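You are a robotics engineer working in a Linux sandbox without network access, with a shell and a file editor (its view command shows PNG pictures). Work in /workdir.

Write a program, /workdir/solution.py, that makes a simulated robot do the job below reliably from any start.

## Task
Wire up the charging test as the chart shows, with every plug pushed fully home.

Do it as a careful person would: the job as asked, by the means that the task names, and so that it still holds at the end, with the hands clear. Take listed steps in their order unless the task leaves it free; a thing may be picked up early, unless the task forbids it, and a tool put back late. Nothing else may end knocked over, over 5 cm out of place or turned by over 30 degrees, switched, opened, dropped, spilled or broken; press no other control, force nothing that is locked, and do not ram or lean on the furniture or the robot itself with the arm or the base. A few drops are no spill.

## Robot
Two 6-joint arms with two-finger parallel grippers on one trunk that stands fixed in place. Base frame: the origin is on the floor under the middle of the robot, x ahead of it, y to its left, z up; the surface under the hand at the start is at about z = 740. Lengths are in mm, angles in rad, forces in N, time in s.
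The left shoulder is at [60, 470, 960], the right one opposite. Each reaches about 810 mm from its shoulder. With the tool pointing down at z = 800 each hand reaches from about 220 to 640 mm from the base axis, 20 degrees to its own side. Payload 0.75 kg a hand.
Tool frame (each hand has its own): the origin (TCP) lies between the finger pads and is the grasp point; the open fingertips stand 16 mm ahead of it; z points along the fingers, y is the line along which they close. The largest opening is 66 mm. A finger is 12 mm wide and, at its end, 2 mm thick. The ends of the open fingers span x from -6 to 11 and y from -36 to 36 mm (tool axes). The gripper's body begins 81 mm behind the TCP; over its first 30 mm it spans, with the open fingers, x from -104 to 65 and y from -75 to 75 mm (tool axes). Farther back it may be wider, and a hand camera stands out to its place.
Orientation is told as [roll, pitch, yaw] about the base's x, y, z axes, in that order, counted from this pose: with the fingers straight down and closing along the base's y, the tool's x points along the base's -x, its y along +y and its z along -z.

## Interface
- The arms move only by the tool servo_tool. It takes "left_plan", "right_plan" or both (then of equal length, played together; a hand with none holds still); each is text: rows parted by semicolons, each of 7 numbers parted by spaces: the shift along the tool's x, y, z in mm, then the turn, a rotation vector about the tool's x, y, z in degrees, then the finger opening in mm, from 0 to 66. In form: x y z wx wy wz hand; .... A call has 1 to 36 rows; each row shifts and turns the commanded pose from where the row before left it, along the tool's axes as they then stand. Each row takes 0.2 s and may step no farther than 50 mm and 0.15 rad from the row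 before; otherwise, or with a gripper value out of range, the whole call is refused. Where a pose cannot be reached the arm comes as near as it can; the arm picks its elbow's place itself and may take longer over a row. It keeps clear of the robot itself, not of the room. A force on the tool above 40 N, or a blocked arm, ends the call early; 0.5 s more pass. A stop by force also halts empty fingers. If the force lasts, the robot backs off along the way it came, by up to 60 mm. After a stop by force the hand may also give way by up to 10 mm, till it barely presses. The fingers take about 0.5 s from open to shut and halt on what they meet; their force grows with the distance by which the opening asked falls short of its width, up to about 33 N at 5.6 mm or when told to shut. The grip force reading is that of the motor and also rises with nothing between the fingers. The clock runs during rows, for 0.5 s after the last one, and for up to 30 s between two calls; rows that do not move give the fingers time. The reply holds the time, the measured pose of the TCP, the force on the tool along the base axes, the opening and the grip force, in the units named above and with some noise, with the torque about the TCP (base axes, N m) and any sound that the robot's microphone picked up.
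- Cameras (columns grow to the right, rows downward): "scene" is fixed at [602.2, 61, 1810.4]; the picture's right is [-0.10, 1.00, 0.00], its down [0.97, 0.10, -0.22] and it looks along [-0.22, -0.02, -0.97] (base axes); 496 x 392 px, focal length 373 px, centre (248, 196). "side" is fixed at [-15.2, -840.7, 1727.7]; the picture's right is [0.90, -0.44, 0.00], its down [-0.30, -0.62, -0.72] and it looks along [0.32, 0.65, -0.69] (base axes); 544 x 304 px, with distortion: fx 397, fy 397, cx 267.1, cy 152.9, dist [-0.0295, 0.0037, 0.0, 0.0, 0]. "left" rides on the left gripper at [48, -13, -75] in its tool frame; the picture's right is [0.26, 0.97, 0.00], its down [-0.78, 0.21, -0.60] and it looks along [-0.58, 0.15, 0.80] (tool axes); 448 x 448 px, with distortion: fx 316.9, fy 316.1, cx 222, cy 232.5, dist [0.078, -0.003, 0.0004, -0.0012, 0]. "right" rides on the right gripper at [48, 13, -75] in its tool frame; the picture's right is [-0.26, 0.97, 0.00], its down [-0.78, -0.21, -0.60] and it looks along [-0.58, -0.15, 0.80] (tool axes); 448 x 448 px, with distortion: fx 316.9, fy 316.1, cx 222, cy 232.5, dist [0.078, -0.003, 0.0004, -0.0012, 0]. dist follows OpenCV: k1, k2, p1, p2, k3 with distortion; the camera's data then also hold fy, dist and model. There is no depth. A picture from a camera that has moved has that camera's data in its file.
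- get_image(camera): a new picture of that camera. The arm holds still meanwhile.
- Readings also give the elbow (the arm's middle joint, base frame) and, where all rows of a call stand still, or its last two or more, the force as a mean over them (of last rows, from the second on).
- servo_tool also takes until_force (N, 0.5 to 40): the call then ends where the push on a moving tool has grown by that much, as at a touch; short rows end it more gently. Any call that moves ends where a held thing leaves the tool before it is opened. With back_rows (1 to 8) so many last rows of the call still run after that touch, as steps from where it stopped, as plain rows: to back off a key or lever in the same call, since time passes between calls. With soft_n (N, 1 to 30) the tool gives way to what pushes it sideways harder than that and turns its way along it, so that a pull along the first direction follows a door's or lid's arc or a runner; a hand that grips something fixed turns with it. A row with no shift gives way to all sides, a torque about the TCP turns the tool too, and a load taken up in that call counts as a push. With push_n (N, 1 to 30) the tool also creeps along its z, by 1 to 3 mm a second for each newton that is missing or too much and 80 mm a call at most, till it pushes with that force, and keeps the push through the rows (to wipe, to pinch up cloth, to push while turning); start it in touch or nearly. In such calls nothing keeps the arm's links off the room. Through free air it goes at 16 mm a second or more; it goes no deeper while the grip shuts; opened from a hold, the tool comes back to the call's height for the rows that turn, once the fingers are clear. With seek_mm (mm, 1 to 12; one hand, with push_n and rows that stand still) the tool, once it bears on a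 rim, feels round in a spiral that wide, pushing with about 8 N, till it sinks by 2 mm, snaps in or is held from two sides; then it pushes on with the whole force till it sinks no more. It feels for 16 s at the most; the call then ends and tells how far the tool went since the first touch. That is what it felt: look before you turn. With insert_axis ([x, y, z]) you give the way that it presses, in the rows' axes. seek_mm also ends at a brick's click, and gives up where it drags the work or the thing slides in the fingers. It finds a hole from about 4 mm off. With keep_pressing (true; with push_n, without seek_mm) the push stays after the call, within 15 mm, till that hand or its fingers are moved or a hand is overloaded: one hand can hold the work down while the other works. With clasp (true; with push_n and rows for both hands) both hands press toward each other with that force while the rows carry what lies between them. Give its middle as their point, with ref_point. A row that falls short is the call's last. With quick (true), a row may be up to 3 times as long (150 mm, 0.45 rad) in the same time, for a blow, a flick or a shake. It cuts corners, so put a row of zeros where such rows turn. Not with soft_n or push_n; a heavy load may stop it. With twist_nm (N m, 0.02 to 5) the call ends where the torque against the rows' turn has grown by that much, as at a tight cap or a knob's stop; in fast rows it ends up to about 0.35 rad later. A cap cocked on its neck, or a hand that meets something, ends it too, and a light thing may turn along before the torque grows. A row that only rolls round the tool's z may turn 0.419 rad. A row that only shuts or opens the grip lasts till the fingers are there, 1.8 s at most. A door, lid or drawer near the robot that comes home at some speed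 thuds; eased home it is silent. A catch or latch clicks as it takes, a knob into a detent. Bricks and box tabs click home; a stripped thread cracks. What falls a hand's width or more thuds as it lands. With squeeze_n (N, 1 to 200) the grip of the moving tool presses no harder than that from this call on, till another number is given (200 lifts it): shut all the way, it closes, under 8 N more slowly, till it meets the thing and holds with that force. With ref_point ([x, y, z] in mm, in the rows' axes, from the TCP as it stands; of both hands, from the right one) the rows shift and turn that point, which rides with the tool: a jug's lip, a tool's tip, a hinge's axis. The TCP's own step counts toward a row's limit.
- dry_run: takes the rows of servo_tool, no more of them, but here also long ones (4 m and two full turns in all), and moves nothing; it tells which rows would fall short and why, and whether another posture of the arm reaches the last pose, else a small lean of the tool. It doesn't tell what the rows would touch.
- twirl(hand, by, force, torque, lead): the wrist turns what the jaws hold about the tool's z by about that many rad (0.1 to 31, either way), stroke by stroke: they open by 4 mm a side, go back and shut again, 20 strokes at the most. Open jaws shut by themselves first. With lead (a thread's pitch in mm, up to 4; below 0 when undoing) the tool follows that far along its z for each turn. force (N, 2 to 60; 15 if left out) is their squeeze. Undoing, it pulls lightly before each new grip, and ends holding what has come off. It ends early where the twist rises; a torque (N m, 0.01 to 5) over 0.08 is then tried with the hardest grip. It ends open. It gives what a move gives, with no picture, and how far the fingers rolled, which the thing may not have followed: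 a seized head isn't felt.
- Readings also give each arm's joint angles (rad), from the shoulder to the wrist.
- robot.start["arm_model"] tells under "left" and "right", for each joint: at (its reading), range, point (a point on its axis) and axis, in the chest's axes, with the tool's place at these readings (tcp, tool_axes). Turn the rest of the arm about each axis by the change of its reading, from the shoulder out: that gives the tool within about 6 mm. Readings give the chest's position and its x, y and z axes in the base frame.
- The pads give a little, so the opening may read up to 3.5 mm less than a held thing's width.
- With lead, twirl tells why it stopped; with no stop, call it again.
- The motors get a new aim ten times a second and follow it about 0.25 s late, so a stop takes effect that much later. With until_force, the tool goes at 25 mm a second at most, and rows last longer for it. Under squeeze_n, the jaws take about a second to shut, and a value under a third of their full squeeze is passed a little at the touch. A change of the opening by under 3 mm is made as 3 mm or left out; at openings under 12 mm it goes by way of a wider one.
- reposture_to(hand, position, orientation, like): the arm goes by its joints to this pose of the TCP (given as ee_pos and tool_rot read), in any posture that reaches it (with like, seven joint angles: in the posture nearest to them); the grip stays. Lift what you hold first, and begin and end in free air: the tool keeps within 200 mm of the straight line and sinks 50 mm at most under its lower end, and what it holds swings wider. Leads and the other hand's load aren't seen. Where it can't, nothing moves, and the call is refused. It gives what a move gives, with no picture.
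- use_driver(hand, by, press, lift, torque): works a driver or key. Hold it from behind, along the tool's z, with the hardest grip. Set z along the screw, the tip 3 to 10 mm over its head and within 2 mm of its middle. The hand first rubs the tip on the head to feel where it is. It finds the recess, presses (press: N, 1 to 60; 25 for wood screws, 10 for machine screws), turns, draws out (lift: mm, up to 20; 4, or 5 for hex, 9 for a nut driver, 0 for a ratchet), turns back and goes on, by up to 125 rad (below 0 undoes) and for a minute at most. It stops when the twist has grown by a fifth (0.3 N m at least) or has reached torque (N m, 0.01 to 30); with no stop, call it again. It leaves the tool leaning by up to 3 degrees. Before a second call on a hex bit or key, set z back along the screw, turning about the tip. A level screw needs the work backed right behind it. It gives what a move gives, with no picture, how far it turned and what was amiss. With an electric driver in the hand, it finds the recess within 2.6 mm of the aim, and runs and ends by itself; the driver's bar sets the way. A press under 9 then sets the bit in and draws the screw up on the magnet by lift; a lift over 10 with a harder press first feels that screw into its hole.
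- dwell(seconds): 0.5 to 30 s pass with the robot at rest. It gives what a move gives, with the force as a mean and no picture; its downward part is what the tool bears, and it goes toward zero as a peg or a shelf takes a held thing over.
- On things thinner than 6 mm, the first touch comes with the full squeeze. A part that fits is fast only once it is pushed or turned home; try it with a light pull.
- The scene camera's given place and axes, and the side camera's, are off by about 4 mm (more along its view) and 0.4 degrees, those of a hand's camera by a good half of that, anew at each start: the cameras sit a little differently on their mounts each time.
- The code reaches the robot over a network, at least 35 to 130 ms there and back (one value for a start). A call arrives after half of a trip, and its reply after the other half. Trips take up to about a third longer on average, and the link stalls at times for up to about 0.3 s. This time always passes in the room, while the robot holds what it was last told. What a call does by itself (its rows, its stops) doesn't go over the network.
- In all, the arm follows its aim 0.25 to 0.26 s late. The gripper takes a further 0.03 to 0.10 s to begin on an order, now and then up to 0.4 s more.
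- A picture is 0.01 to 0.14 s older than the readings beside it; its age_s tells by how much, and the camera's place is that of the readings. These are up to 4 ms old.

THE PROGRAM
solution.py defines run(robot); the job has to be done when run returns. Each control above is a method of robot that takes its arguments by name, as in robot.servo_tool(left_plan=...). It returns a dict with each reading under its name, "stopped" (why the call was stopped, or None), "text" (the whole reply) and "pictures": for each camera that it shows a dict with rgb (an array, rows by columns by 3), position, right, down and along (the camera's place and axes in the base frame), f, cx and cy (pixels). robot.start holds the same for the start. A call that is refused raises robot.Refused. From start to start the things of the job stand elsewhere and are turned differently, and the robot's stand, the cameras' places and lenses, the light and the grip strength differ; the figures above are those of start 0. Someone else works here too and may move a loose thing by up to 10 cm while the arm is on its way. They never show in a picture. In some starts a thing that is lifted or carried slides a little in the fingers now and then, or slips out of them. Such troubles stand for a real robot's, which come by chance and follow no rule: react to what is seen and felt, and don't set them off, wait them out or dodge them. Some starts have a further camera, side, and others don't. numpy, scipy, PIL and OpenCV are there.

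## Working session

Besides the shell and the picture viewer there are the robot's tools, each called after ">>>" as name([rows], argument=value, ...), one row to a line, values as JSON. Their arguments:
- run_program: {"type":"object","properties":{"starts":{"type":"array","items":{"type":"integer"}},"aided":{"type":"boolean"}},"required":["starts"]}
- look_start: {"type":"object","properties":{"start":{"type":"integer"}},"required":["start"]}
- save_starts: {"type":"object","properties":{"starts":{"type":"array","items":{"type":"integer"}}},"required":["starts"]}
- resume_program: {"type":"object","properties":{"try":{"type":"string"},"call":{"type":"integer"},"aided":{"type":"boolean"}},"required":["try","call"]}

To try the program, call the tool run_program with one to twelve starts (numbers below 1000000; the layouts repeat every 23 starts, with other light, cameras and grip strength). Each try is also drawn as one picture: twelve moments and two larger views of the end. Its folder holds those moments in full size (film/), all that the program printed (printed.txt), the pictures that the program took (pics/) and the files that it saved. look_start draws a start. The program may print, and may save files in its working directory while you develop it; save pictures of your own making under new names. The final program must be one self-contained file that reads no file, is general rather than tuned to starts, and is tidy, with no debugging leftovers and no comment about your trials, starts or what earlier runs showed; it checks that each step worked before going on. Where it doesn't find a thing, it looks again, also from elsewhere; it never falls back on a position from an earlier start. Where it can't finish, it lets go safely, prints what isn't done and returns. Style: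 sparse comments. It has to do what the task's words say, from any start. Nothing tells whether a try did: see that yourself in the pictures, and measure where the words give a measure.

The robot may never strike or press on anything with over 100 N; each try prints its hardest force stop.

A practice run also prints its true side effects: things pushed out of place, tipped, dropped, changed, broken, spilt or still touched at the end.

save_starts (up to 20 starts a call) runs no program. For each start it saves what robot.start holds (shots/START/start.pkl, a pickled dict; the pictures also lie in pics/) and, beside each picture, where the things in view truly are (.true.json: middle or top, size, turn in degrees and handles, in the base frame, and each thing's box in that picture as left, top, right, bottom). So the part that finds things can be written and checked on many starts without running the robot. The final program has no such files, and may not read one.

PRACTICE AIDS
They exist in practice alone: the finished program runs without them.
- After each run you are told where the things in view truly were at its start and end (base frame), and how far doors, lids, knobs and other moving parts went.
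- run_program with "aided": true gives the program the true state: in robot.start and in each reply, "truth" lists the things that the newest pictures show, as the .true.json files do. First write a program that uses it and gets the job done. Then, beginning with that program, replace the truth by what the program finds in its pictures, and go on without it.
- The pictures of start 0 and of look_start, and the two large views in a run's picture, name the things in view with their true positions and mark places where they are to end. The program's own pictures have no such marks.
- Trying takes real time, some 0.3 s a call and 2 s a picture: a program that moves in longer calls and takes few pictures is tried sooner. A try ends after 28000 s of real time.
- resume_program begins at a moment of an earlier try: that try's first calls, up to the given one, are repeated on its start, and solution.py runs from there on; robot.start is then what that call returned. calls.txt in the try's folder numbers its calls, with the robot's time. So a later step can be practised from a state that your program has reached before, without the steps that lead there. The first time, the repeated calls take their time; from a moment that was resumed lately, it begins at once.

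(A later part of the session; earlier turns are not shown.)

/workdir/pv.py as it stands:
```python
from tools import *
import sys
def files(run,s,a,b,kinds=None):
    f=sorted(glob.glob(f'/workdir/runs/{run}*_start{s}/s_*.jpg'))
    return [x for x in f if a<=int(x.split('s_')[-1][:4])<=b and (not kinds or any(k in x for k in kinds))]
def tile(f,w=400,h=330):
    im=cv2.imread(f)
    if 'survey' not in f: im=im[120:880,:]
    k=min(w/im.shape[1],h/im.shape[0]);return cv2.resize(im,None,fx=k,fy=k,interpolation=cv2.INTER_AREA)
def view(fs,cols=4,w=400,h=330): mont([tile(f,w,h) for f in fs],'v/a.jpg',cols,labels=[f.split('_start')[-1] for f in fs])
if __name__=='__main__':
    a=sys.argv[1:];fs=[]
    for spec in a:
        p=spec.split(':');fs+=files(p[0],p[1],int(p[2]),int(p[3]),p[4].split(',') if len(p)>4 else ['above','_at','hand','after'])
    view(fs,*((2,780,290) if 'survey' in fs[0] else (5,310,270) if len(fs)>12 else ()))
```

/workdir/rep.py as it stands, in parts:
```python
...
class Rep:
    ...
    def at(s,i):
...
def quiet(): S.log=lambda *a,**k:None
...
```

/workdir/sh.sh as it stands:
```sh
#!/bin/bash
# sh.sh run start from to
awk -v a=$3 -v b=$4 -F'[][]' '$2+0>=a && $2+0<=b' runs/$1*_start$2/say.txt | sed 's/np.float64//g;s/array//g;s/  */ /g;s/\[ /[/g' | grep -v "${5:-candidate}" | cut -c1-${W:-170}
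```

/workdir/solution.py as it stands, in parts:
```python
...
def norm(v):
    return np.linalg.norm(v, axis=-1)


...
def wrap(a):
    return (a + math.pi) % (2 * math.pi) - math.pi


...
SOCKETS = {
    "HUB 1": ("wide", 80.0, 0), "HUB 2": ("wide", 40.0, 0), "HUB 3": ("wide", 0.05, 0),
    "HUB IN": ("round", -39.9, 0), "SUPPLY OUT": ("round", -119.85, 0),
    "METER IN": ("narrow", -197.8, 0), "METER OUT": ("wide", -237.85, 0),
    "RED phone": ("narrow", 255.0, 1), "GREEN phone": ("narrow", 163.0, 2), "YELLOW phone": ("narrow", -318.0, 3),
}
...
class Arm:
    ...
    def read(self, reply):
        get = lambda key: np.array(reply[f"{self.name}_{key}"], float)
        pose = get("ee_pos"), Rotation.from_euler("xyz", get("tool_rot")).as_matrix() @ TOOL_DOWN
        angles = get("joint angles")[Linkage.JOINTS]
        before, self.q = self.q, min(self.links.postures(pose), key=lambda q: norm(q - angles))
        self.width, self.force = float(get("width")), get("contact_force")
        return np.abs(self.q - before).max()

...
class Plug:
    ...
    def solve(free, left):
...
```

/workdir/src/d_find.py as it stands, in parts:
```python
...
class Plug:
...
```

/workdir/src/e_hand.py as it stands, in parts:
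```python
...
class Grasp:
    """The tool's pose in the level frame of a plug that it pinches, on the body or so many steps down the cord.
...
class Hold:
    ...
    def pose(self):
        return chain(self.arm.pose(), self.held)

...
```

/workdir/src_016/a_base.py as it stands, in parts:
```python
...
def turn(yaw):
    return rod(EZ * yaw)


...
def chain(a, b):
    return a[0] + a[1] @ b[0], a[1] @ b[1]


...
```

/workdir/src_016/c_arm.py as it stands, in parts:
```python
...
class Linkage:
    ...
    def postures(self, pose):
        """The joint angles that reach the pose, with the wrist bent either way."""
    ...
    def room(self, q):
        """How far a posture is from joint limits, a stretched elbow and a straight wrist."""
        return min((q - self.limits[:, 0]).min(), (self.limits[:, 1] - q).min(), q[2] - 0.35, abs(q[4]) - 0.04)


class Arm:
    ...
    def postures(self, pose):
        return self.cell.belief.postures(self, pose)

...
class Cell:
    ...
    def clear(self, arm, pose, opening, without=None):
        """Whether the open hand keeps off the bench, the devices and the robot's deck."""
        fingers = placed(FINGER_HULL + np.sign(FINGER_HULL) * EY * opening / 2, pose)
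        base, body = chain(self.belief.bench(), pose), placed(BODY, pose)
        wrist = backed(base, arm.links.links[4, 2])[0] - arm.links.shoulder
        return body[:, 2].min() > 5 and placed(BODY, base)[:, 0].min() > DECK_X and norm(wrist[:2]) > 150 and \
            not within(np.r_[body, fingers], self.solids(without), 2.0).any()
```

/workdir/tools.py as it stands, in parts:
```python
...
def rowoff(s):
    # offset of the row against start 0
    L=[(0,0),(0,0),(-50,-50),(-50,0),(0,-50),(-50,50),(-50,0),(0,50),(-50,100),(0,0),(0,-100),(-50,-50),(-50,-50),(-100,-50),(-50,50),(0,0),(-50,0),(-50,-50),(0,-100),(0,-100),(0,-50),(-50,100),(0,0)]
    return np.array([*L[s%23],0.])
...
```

View /workdir/v/a.jpg

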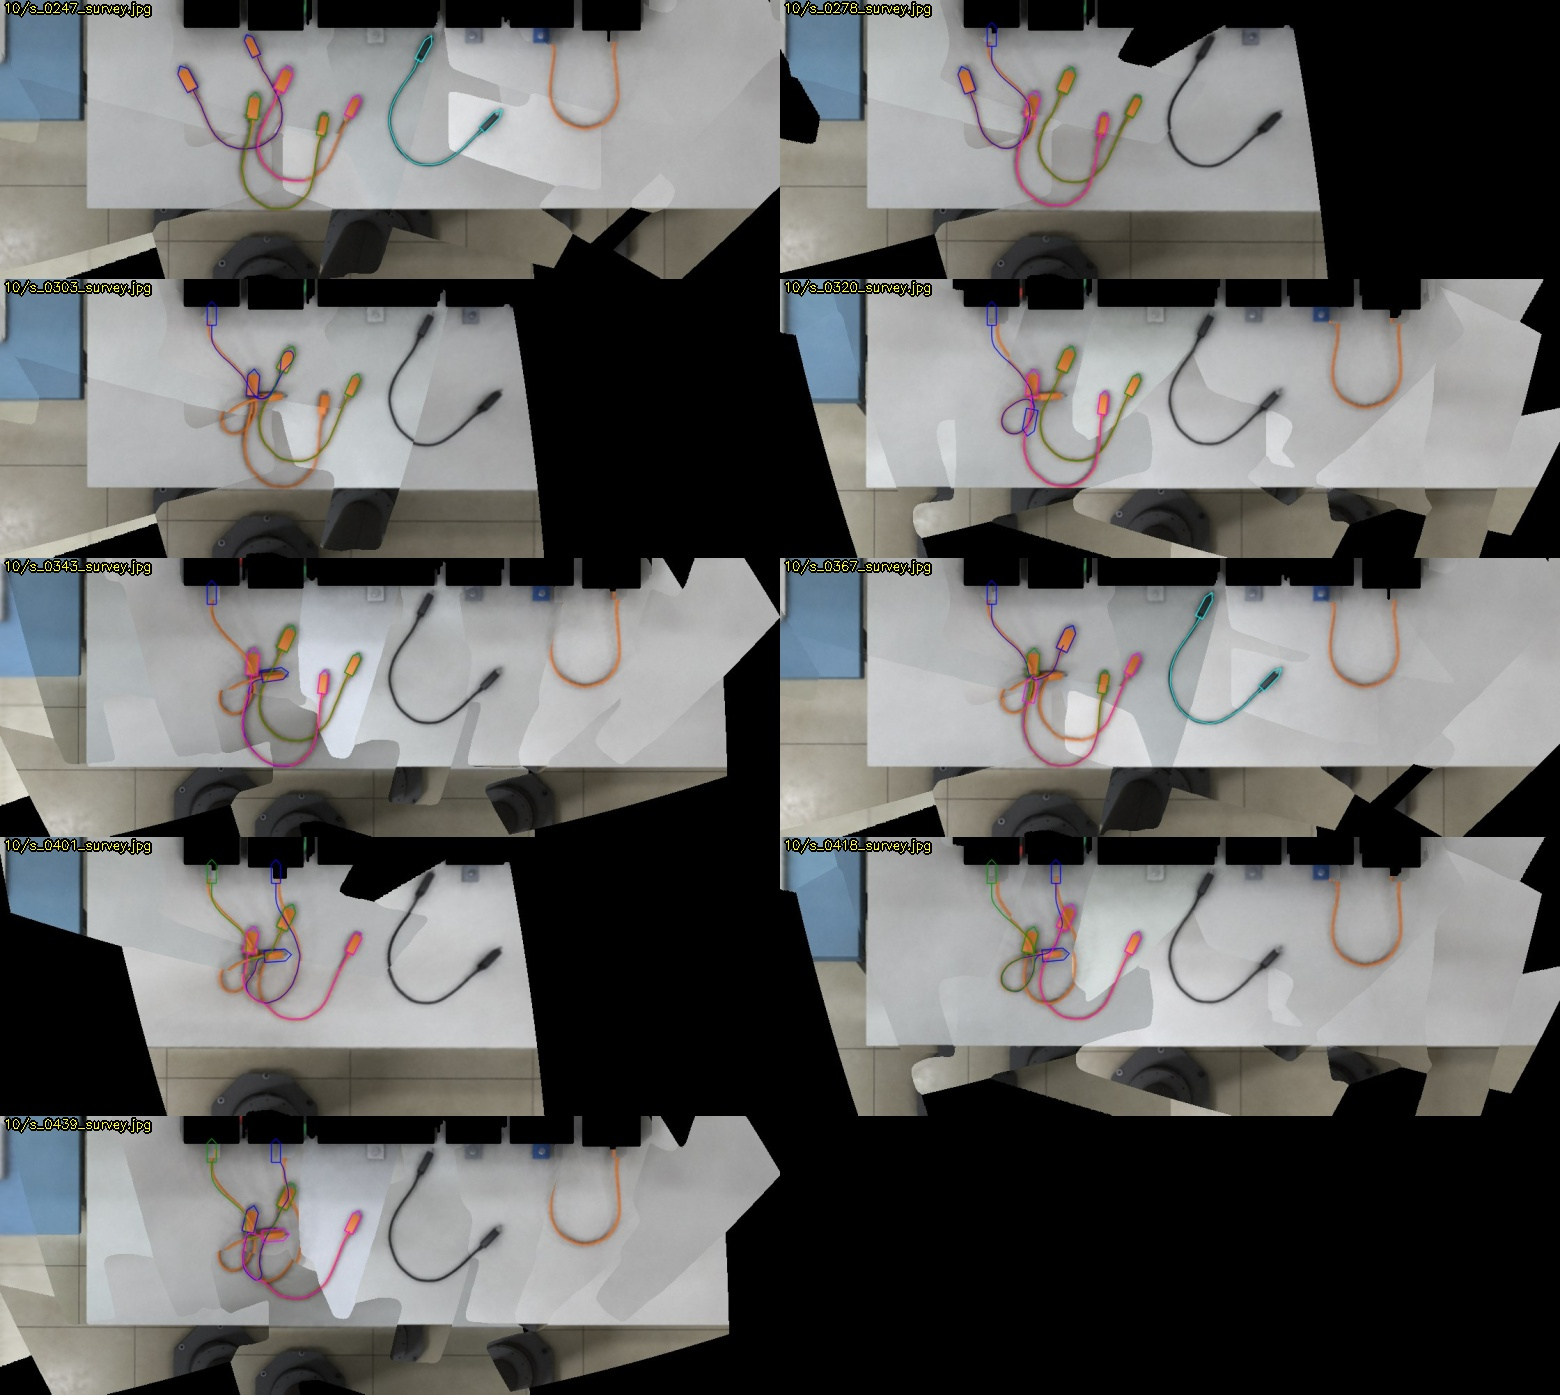

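```bash
cd /workdir; ./sh.sh 017 3 278 650 'REPLY st\|press [123]\|stations\|absorb\|gap\|candidate\|=====' | cut -c1-140 | awk '!/ hand / || $1<"[345]"' | head -120; python3 pv.py 017:3:270:650:survey
```

```text
[279] above 0.98 True [-0.02 -1.11 -0.36 0.52 -2.05 0.3 ]
[282] at miss 0.6 share 0.97 [0.47 -0.04 0.07 -0.13 0.4 -1.16] [-0.24 -0.64 0.04 0.15 0.08 -0.13]
[283] width 15.8 17.0
[284] hand 1.00 [0.21 -0.04 0.18 0.07 -0.5 0.26] w 15.8
[287] hand 0.70 [-0.49 0.07 0.22 -0.09 -3.46 -0.11] w 15.8
[289] hand 0.97 [-0.1 -0.27 0.04 -0.11 -0.53 0.3 ] w 15.8
[289] TROUBLE the plug sits askew in the fingers
[313] lead (([-145., 256.]), -21, 0.87) (([-179., 159.]), -19, 0.92) cost 2 margin 73
[313] lead (([-92., 1.]), -48, 0.87) (([-146., -6.]), -66, 0.81) cost 20 margin 54
[313] plan [((1.0), 'HUB 3', (0.6)), ((256.0), 'HUB 2', (0.7)), ((1.0), 'HUB 2', (1.8)), ((256.0), 'HUB 3', (2.7))]
[313] direct ('0.0 0.0', (40, 0, -2, 7, 0))
[313] pick left wide [-144.7 256.49 4.13] -21 (40, 0, -2, 7, 0) mess 0.0 cost 0.0 out [0. 0. 0.] [0.89 -0.13 2.62 1.61 -0.32 -1.27]
[317] above 1.00 True [2.48 -0.09 -0.38 -1.42 0.69 0.73]
[324] at miss 1.6 share 0.95 [-1.28 -0.09 0.87 0.17 0.09 -0.64] [-1.05 0.86 0.89 -0.14 -0.33 0.14]
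[325] width 15.8 17.0
[326] hand 0.86 [-0.14 0.29 0.43 -0.14 -0.24 1.45] w 15.8
[329] hand 1.00 [-0.2 -0.24 -0.06 0.12 -3.08 -0.54] w 15.8
[331] hand 0.96 [-0.04 -0.11 -0. -0.02 -0.6 -0.07] w 15.8
[333] tap aim [0. 0.] drift [0. 0.] from [-3.3 1.89 -1.09] landed [2.19 -0.39 -0.87] [-10.6 4.5 1.2]
[335] REPLY None ['heard: snap']
[339] SEATED HUB 2
[350] lead ('HUB 2', 0, 1.0) (([-176., 87.]), -108, 0.46) cost 18 margin 7
[350] lead (([-92., 1.]), -48, 0.88) (([-146., -6.]), -66, 0.82) cost 11 margin 24
[350] TROUBLE the cord from HUB 2 cannot be followed
[367] lead ('HUB 2', 0, 1.0) (([-168., 128.]), 86, 0.9) cost 25 margin 11
[367] lead (([-92., -0.]), -47, 0.88) (([-146., -8.]), -70, 0.82) cost 13 margin 28
[367] direct ('2.6 4.4', (32, 0, -2, 7, 0))
[367] pick left narrow [-168.17 127.54 4. ] 86 (32, 0, -2, 7, 0) mess 2.6 cost 4.4 out [-23.63 -15.02 2. ] [1.1 0.77 1.1 -0.33 1.75 2.58]
[369] above 0.64 True [0.41 7.49 0.39 1.26 1.74 -2.16]
[376] at miss 1.5 share 0.45 [-0.43 0.49 -0.31 0.03 0.19 -0.05] [1.17 0.87 0.25 0.02 -0.08 0.11]
[377] width 7.1 13.0
[379] TROUBLE the fingers did not shut on the plug alone
[394] lead ('HUB 2', 0, 1.0) (([-165., 127.]), 85, 0.93) cost 24 margin 20
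[394] lead (([-91., -0.]), -50, 0.98) (([-146., -6.]), -67, 0.79) cost 9 margin 51
[394] direct ('2.0 3.6', (32, 0, -2, 7, 0))
[394] pick left narrow [-164.56 126.81 3.85] 85 (32, 0, -2, 7, 0) mess 2.0 cost 3.6 out [0. 0. 0.] [1.1 0.78 1.09 -0.34 1.75 2.57]
[397] above 0.62 False [-0.08 2.2 2.8 13.21 91.38 -5.8 ]
[397] TROUBLE the plug does not lie where it was seen
[416] lead ('HUB 2', 0, 1.0) (([-173., 85.]), -102, 0.49) cost 15 margin 9
[416] lead (([-91., 1.]), -50, 0.88) (([-146., -6.]), -67, 0.82) cost 10 margin 20
[416] direct None
[416] STAGE [-160. 180. 7.98] 0.0
[416] pick left narrow [-173.29 84.65 6.48] -102 (24, 0, -2, 7, 0) mess 0.1 cost 2.1 out [0. 0. 0.] [0.82 0.31 1.86 0.45 0.79 -1.32]
[419] above 0.65 False [2.96 13.38 -1.02 1.75 0.67 3.41]
[419] TROUBLE the plug does not lie where it was seen
[436] lead ('HUB 2', 0, 1.0) (([-171., 48.]), -70, 0.46) cost 16 margin 15
[436] lead (([-91., -0.]), -49, 0.89) (([-146., -8.]), -70, 0.84) cost 12 margin 24
[436] plan [((-0.0), 'HUB 3', (0.4))]
[436] direct ('1.2 3.5', (32, 0, 4, 7, 0))
[436] pick left wide [-90.88 -0.04 4.29] -49 (32, 0, 4, 7, 0) mess 1.2 cost 3.5 out [0. 0. 0.] [0.99 0.49 1.62 -0.17 0.48 0.19]
[439] above 0.72 True [0.92 -1.05 -0.3 0.56 -1.01 0.43]
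[444] at miss 1.9 share 0.66 [0.07 0.24 0.21 0.34 -0.18 -1.82] [-1.15 -1.48 -0.03 -0.2 0.02 0.03]
[445] width 15.8 17.0
[453] tap aim [0. 0.] drift [0. 0.] from [-4.6 0.23 -0.91] landed [3.67 -0.23 0.42] [-14.2 9. 1.2]
[455] REPLY None ['heard: snap']
[459] SEATED HUB 3
[476] lead ('HUB 2', 0, 1.0) (([-147., -11.]), -71, 0.8) cost -11 margin 9
[476] lead ('HUB 3', 0, 1.0) (([-162., 127.]), 76, 0.75) cost 12 margin 9
[476] direct ('3.2 5.1', (32, 0, -2, 7, 0))
[476] pick right narrow [-162.15 126.75 3.86] 76 (32, 0, -2, 7, 0) mess 3.2 cost 5.1 out [-24.49 -13.57 2. ] [1.12 0.71 1.22 0.16 0.67 -0.32
[478] above 1.00 True [1.51 1.93 0.69 0.73 -1.56 0.16]
[484] at miss 1.5 share 1.00 [-0.26 -0.3 0.31 -0.07 0.53 0.32] [1.31 -0.2 0.65 0.01 0.19 -0.42]
[485] width 12.1 13.0
[488] REPLY None ['heard: pop']
[488] TROUBLE another plug was pulled out
[508] REVISIT HUB 2
[510] TROUBLE the plug is not in HUB 2
[529] lead ('HUB 3', 0, 1.0) (([-147., -9.]), -70, 0.84) cost 35 margin 11
[529] lead (([-54., -13.]), 125, 0.86) (([-96., -183.]), 11, 0.85) cost 14 margin 13
[529] direct ('0.0 4.0', (15, 0, -2, 7, 0))
[529] pick right narrow [-147.32 -9.1 4.01] -70 (15, 0, -2, 7, 0) mess 0.0 cost 4.0 out [0. 0. 0.] [1.12 0.98 0.63 -0.21 1.72 2.32]
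[531] above 1.00 True [0.85 -1.33 0.97 -0.84 0.61 -0.36]
[537] at miss 2.0 share 1.00 [1.21 -0.57 -0.05 0.07 0.01 -3.18] [0.44 -1.83 -0.5 -0.22 0.08 -0.08]
[538] width 11.8 13.0
[546] tap aim [0. 0.] drift [0. 0.] from [-3.83 0.44 0.43] landed [1.85 0.42 0.33] [-13.8 -1.9 1.8]
[548] REPLY None ['heard: snap']
[552] SEATED METER IN
[571] lead (([-54., -13.]), 125, 0.84) (([-96., -183.]), 11, 0.85) cost 7 margin 68
[571] plan [((-13.0), 'HUB 2', (1.0))]
[571] direct None
[571] STAGE [-120. 0. 4.37] 0.0
[571] pick right wide [-54.42 -12.78 4.37] 125 (0, 0, 0, 5.5, 24) mess 15.1 cost 26.7 out [-56.21 -49.66 2. ] [0.77 0.76 1.01 -0.02 1.37 -0.
[581] width 0.0 4.0
[605] REVISIT GREEN phone
[607] REPRESS GREEN phone 0
[612] at miss 1.0 share 1.00 [-0.08 -0.01 0.23 -0.47 -0.22 11.85] [0.57 0.83 -0.14 -0.03 0.16 0.04]
[613] width 11.8 13.0
[623] REVISIT METER IN
[626] REPRESS METER IN 0
[630] at miss 1.0 share 0.93 [1.52 -0.24 -0.93 0.07 0.32 -8.59] [0.59 0.78 0.17 -0.12 -0.12 0.2 ]
[631] width 11.8 13.0
[641] lead (([-57., -53.]), 76, 0.6) (([-96., -178.]), 13, 0.85) cost 24 margin 51
[641] plan [((-53.0), 'HUB 2', (1.1))]
[641] direct None
[641] STAGE [-140. 0. 9.99] 0.6
[641] pick right wide [-56.74 -53.42 8.49] 76 (24, 0, -9, 7, 0) mess 8.8 cost 16.3 out [-65.6 -36.35 2. ] [0.74 0.5 1.55 0.31 0.77 -0.78]
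[643] above 0.67 False [0.02 2.65 -0.39 -2.58 -6.57 7.93]
[649] at miss 2.2 share 0.25 [0.32 0.34 0.48 0.02 0.34 2.78] [-0.72 -0.17 -2.06 -0.16 0.19 0.3 ]
[649] TROUBLE the plug is not between the fingers
```

View /workdir/v/a.jpg

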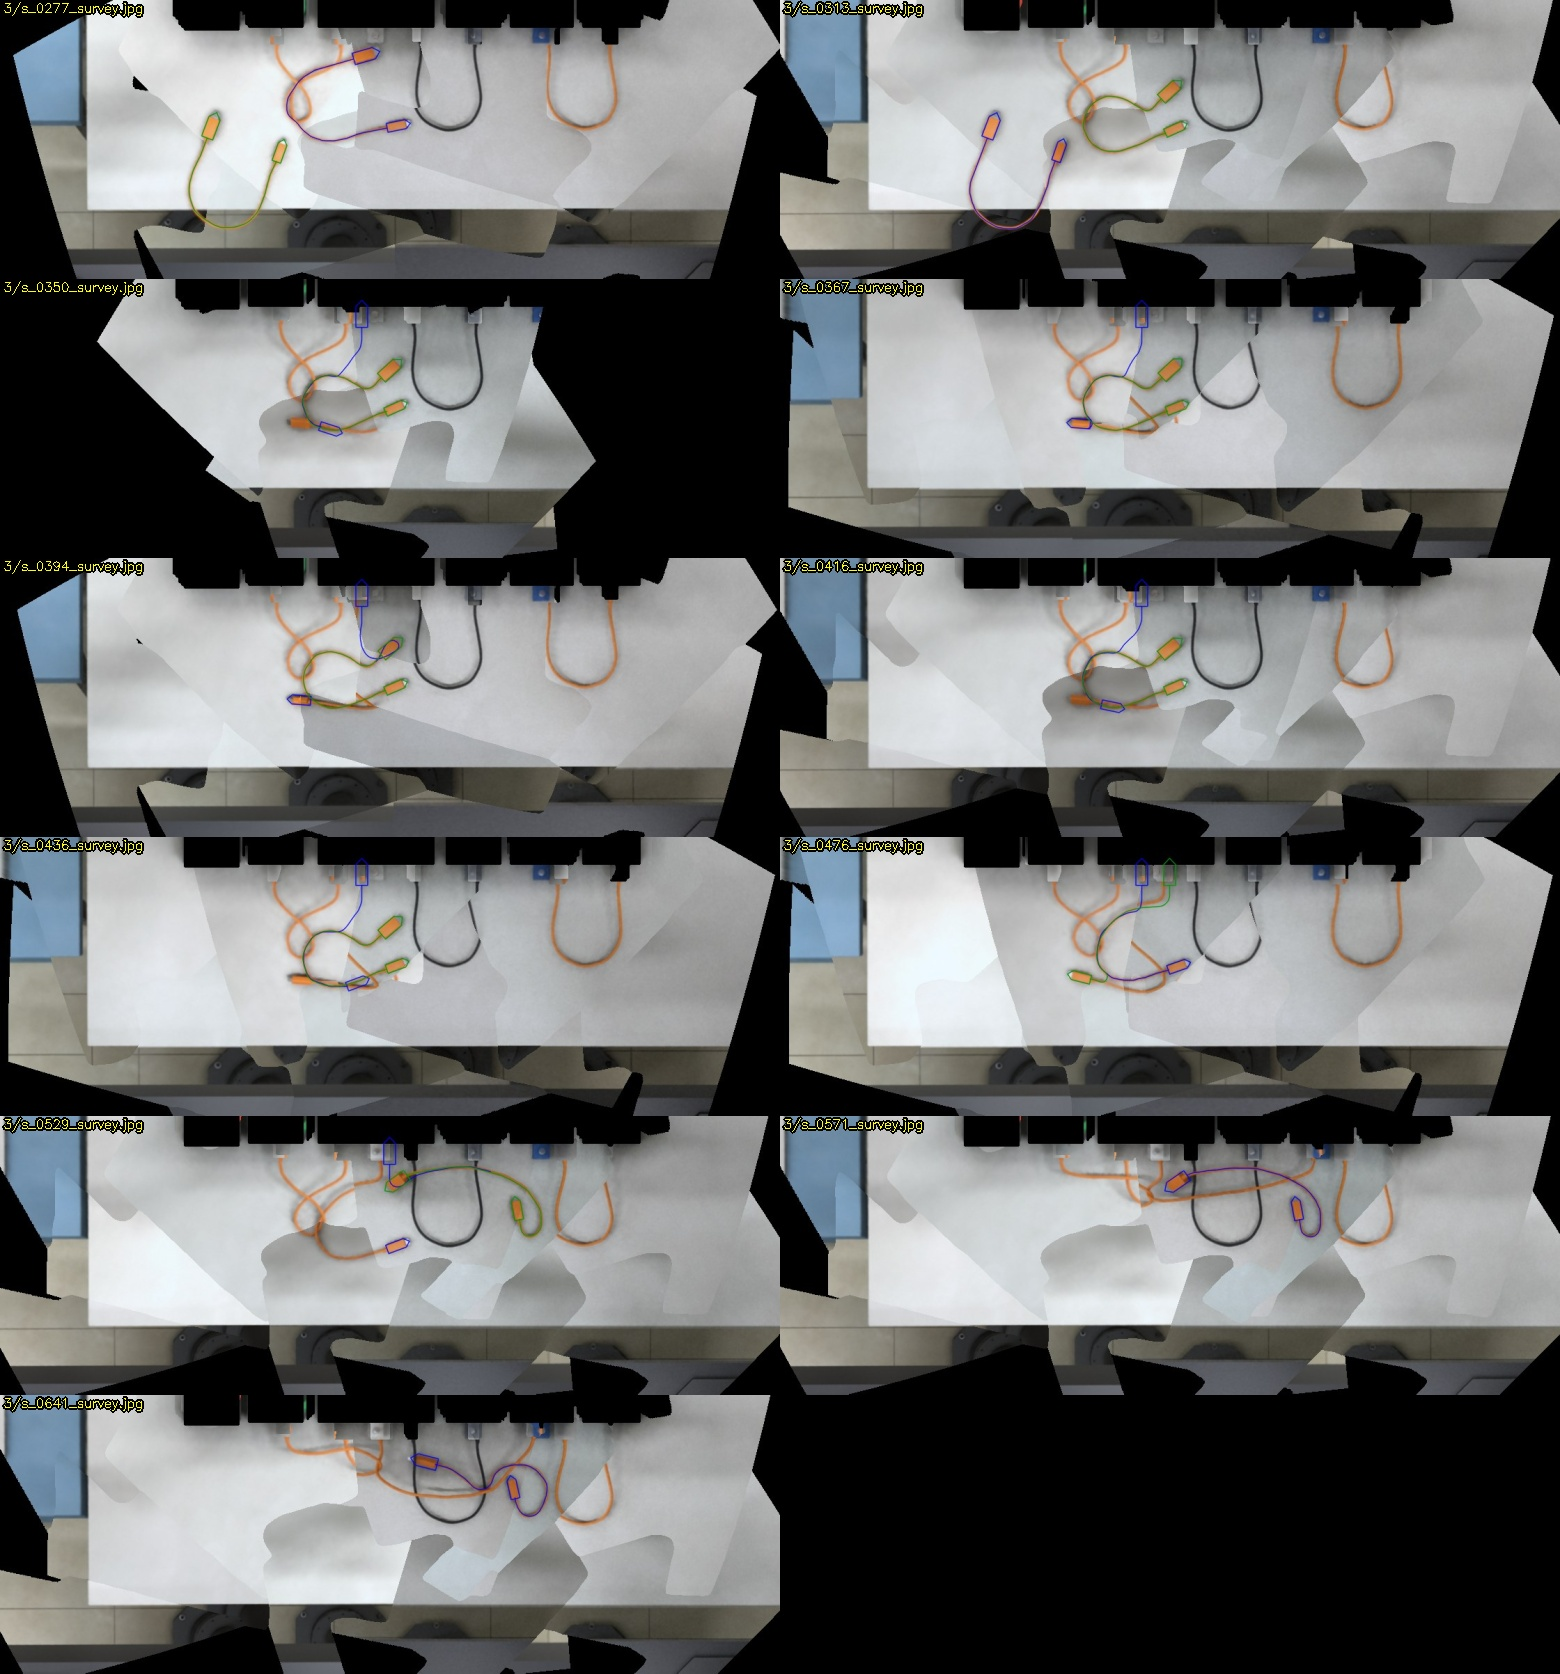

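```bash
cd /workdir; cat > q7.py <<'E'
import re,glob,sys,math,numpy as np
import solution as S
from solution import wrap
np.set_printoptions(precision=0,suppress=True)
def strain(a,ha,b,hb,T):
    s=(np.arange(24)+.5)/24;k=np.arange(1,5);modes=np.sin(np.pi*np.outer(k,s))*np.sqrt(2)/(np.pi*k)[:,None]
    w=np.zeros(4);goal=complex(*(b-a))/296
    for _ in range(25):
        t=np.exp(1j*(ha+np.pi+T*s+w@modes));e=goal-t.mean();J=(1j*t*modes).mean(1);J=np.array([J.real,J.imag])
        w=w+0.5*(J.T@np.linalg.solve(J@J.T+2e-4*np.eye(2),np.array([e.real,e.imag])+J@w)-w)
    return T*T+w@w,abs(e)*296
def tail(p,h): return p-14*np.array([np.cos(h),np.sin(h)])
num=r'(-?[\d.]+)'
def end(t):
    m=re.search(r'\[\s*'+num+r',\s*'+num+r'\]\), (-?\d+), '+num,t)
    if m: return np.array([float(m[1]),float(m[2])]),math.radians(int(m[3])),None,float(m[4])
    n=re.search(r"'(.*?)'",t)[1];return np.array([-15,S.SOCKETS[n][1]]),0.,n,1
for f in sorted(glob.glob('runs/01[5-9]*/say.txt')):
    leads=[];pend=None;last=-1
    L=open(f).read().replace('np.float64(','').replace('array','').split('\n')
    for n,l in enumerate(L):
        m=re.match(r'\[(\d+)\]\s+lead (\(.*?\)) (\(.*\)) cost',l)
        if m:
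            if int(m[1])!=last: leads=[];last=int(m[1])
            leads.append((end(m[2]),end(m[3])))
            if pend:
                i,kind,goal,gh,mate,E,sock=pend
                for x,y in (leads[-1],leads[-1][::-1]):
                    if (x[2]==sock if sock else (y[2]==mate[2] if mate[2] else np.linalg.norm(x[0]-goal)<30)):
                        d=(y[0]-mate[0],y[1]-mate[1],y[3]) if sock or not mate[2] else (x[0]-goal,x[1]-gh,x[3])
                        print('%3.0f'%E[0],'%3.0f'%E[1],f[5:16],i,sock or 'stage',mate[2],goal,mate[0],'%4.0f'%math.degrees(mate[1]),'-> moved %3.0f turned %4.0f score %.2f'%(np.linalg.norm(d[0]),math.degrees(wrap(d[1])),d[2]));pend=None;break
        if '=====' in l: sock=l.split('===== ')[1];stage=None;pend=None
        m=re.search(r'STAGE \[(.*?)\] (\S+)',l)
        if m: stage=np.array(m[1].split(),float)[:2],float(m[2])
        m=re.match(r'\[(\d+)\] pick \w+ (\w+) \[(.*?)\]',l)
        if m:
            p=np.array(m[3].split(),float)[:2]
            for a,b in leads:
                for x,y,sg in ((a,b,1),(b,a,-1)):
                    if np.linalg.norm(x[0]-p)<3 and (stage or not y[2]):
                        goal,gh=stage or (np.array([-15,S.SOCKETS[sock][1]]),0.)
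                        if m[2]=='round': sg=1 if x[0][1]>y[0][1] else -1
                        T=sg*np.pi+wrap(y[1]-gh)
                        pend=(int(m[1]),m[2],goal,gh,y,strain(tail(goal,gh),gh,tail(y[0],y[1]),y[1],T),None if stage else sock)
E
python3 q7.py | sort -n | cut -c1-140
```

```text
Traceback (most recent call last):
  File "/workdir/q7.py", line 41, in <module>
    goal,gh=stage or (np.array([-15,S.SOCKETS[sock][1]]),0.)
                                    ~~~~~~~~~^^^^^^
KeyError: "('HUB 1', 'GREEN phone')"
```

```bash
cd /workdir; python3 - <<'E'
from off import *
import collections
print(collections.Counter(tuple(rowoff(s)[:2]) for s in range(23)))
print([(s,*rowoff(s)[:2].astype(int).tolist()) for s in range(23)])
R=Rep('017_start3');quiet();R.at(35);c=R.cell;c.belief.x[4:]=0
for dx in (0,-50,-100):
    c.belief.x[:4]=[537+dx,0,740,0];a=c.arms['left']
    for name,x,z in (('socket',-21,36),('-70',-70,4),('-110',-110,4),('-150',-150,4),('-190',-190,4),('-220',-220,4)):
        out=[]
        for tilt,yaw in ((48,0),(40,0),(24,0),(40,-.6),(40,.6)):
            ok=[]
            for y in range(-250,500,10):
                p=S.Plug('wide',(np.array([x,y,z]),S.turn(yaw)));g=S.Grasp(p,tilt)
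                t=S.chain(p.pose,g.pose)
                if max(map(a.links.room,a.postures(t)))>.06 and (z>30 or c.clear(a,t,g.opening)): ok.append(y)
            out.append((min(ok),max(ok),len(ok)*10-10==max(ok)-min(ok)) if ok else None)
        print(dx,name,out)
E
./sh.sh 017 3 318 324; python3 - <<'E'
from rep import *
R=Rep('017_start3')
for i in list(range(286,291))+list(range(316,325)):
    R.at(i);a=R.cell.arms['left'];print(i,R.L[i]['tool'],a.pose()[0],a.q,a.force,R.L[i]['left_ee_pos'],round(a.links.room(a.q),2))
print(a.links.limits.T)
E
```

```text
Counter({(np.float64(0.0), np.float64(0.0)): 5, (np.float64(-50.0), np.float64(-50.0)): 4, (np.float64(-50.0), np.float64(0.0)): 3, (np.float64(0.0), np.float64(-100.0)): 3, (np.float64(0.0), np.float64(-50.0)): 2, (np.float64(-50.0), np.float64(50.0)): 2, (np.float64(-50.0), np.float64(100.0)): 2, (np.float64(0.0), np.float64(50.0)): 1, (np.float64(-100.0), np.float64(-50.0)): 1})
[(0, 0, 0), (1, 0, 0), (2, -50, -50), (3, -50, 0), (4, 0, -50), (5, -50, 50), (6, -50, 0), (7, 0, 50), (8, -50, 100), (9, 0, 0), (10, 0, -100), (11, -50, -50), (12, -50, -50), (13, -100, -50), (14, -50, 50), (15, 0, 0), (16, -50, 0), (17, -50, -50), (18, 0, -100), (19, 0, -100), (20, 0, -50), (21, -50, 100), (22, 0, 0)]
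0 socket [(-20, 490, True), (-20, 490, True), (10, 490, True), (-80, 490, False), (80, 490, True)]
0 -70 [(-40, 490, True), (-30, 490, True), (-20, 410, True), (-100, 490, True), (60, 490, True)]
0 -110 [(-50, 490, True), (-50, 490, True), (-40, 390, True), (-120, 490, True), (30, 490, True)]
0 -150 [(-70, 490, True), (-70, 490, True), (-60, 490, True), (-140, 490, True), (20, 490, True)]
0 -190 [(-80, 390, True), (-80, 490, False), (-80, 490, True), (-150, 490, True), (0, 490, True)]
0 -220 [(-80, 350, True), (-90, 370, True), (-90, 490, True), None, None]
-50 socket [(-50, 490, True), (-50, 490, True), (-30, 490, True), (-110, 490, False), (40, 490, True)]
-50 -70 [(-60, 490, True), (-60, 490, True), (-50, 400, True), (-130, 490, True), (30, 490, True)]
-50 -110 [(-70, 490, True), (-70, 490, True), (-60, 490, True), (-140, 490, True), (10, 490, True)]
-50 -150 [(-80, 370, True), (-80, 410, True), (-80, 490, True), (-160, 490, True), (0, 490, True)]
-50 -190 [None, None, (-90, 490, True), None, None]
-50 -220 [None, None, None, None, None]
-100 socket [(-70, 490, True), (-70, 490, True), (-50, 430, True), (-140, 490, True), (20, 490, True)]
-100 -70 [(-70, 440, True), (-80, 490, True), (-70, 490, True), (-150, 490, True), (10, 490, True)]
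-100 -110 [(-80, 360, True), (-90, 390, True), (-80, 490, True), (-160, 490, True), (0, 490, True)]
-100 -150 [None, None, (-90, 410, True), None, None]
-100 -190 [None, None, None, None, None]
-100 -220 [None, None, None, None, None]
[323] REPLY stopped in row 1 (left hand): the force on the tool passed its limit at 47 N (the readings are from after the stop); the commanded pose is now the measured on
[324] at miss 1.6 share 0.95 [-1.28 -0.09 0.87 0.17 0.09 -0.64] [-1.05 0.86 0.89 -0.14 -0.33 0.14]
286 servo_tool [-50.73  -2.72  55.28] [ 0.98  0.99  0.88 -0.27  1.12  1.03] [ 0.1 -1.   2.7] [435.2, -4.7, 795.2] 0.23Traceback (most recent call last):
  File "<stdin>", line 4, in <module>
KeyError: 'left_ee_pos'
```

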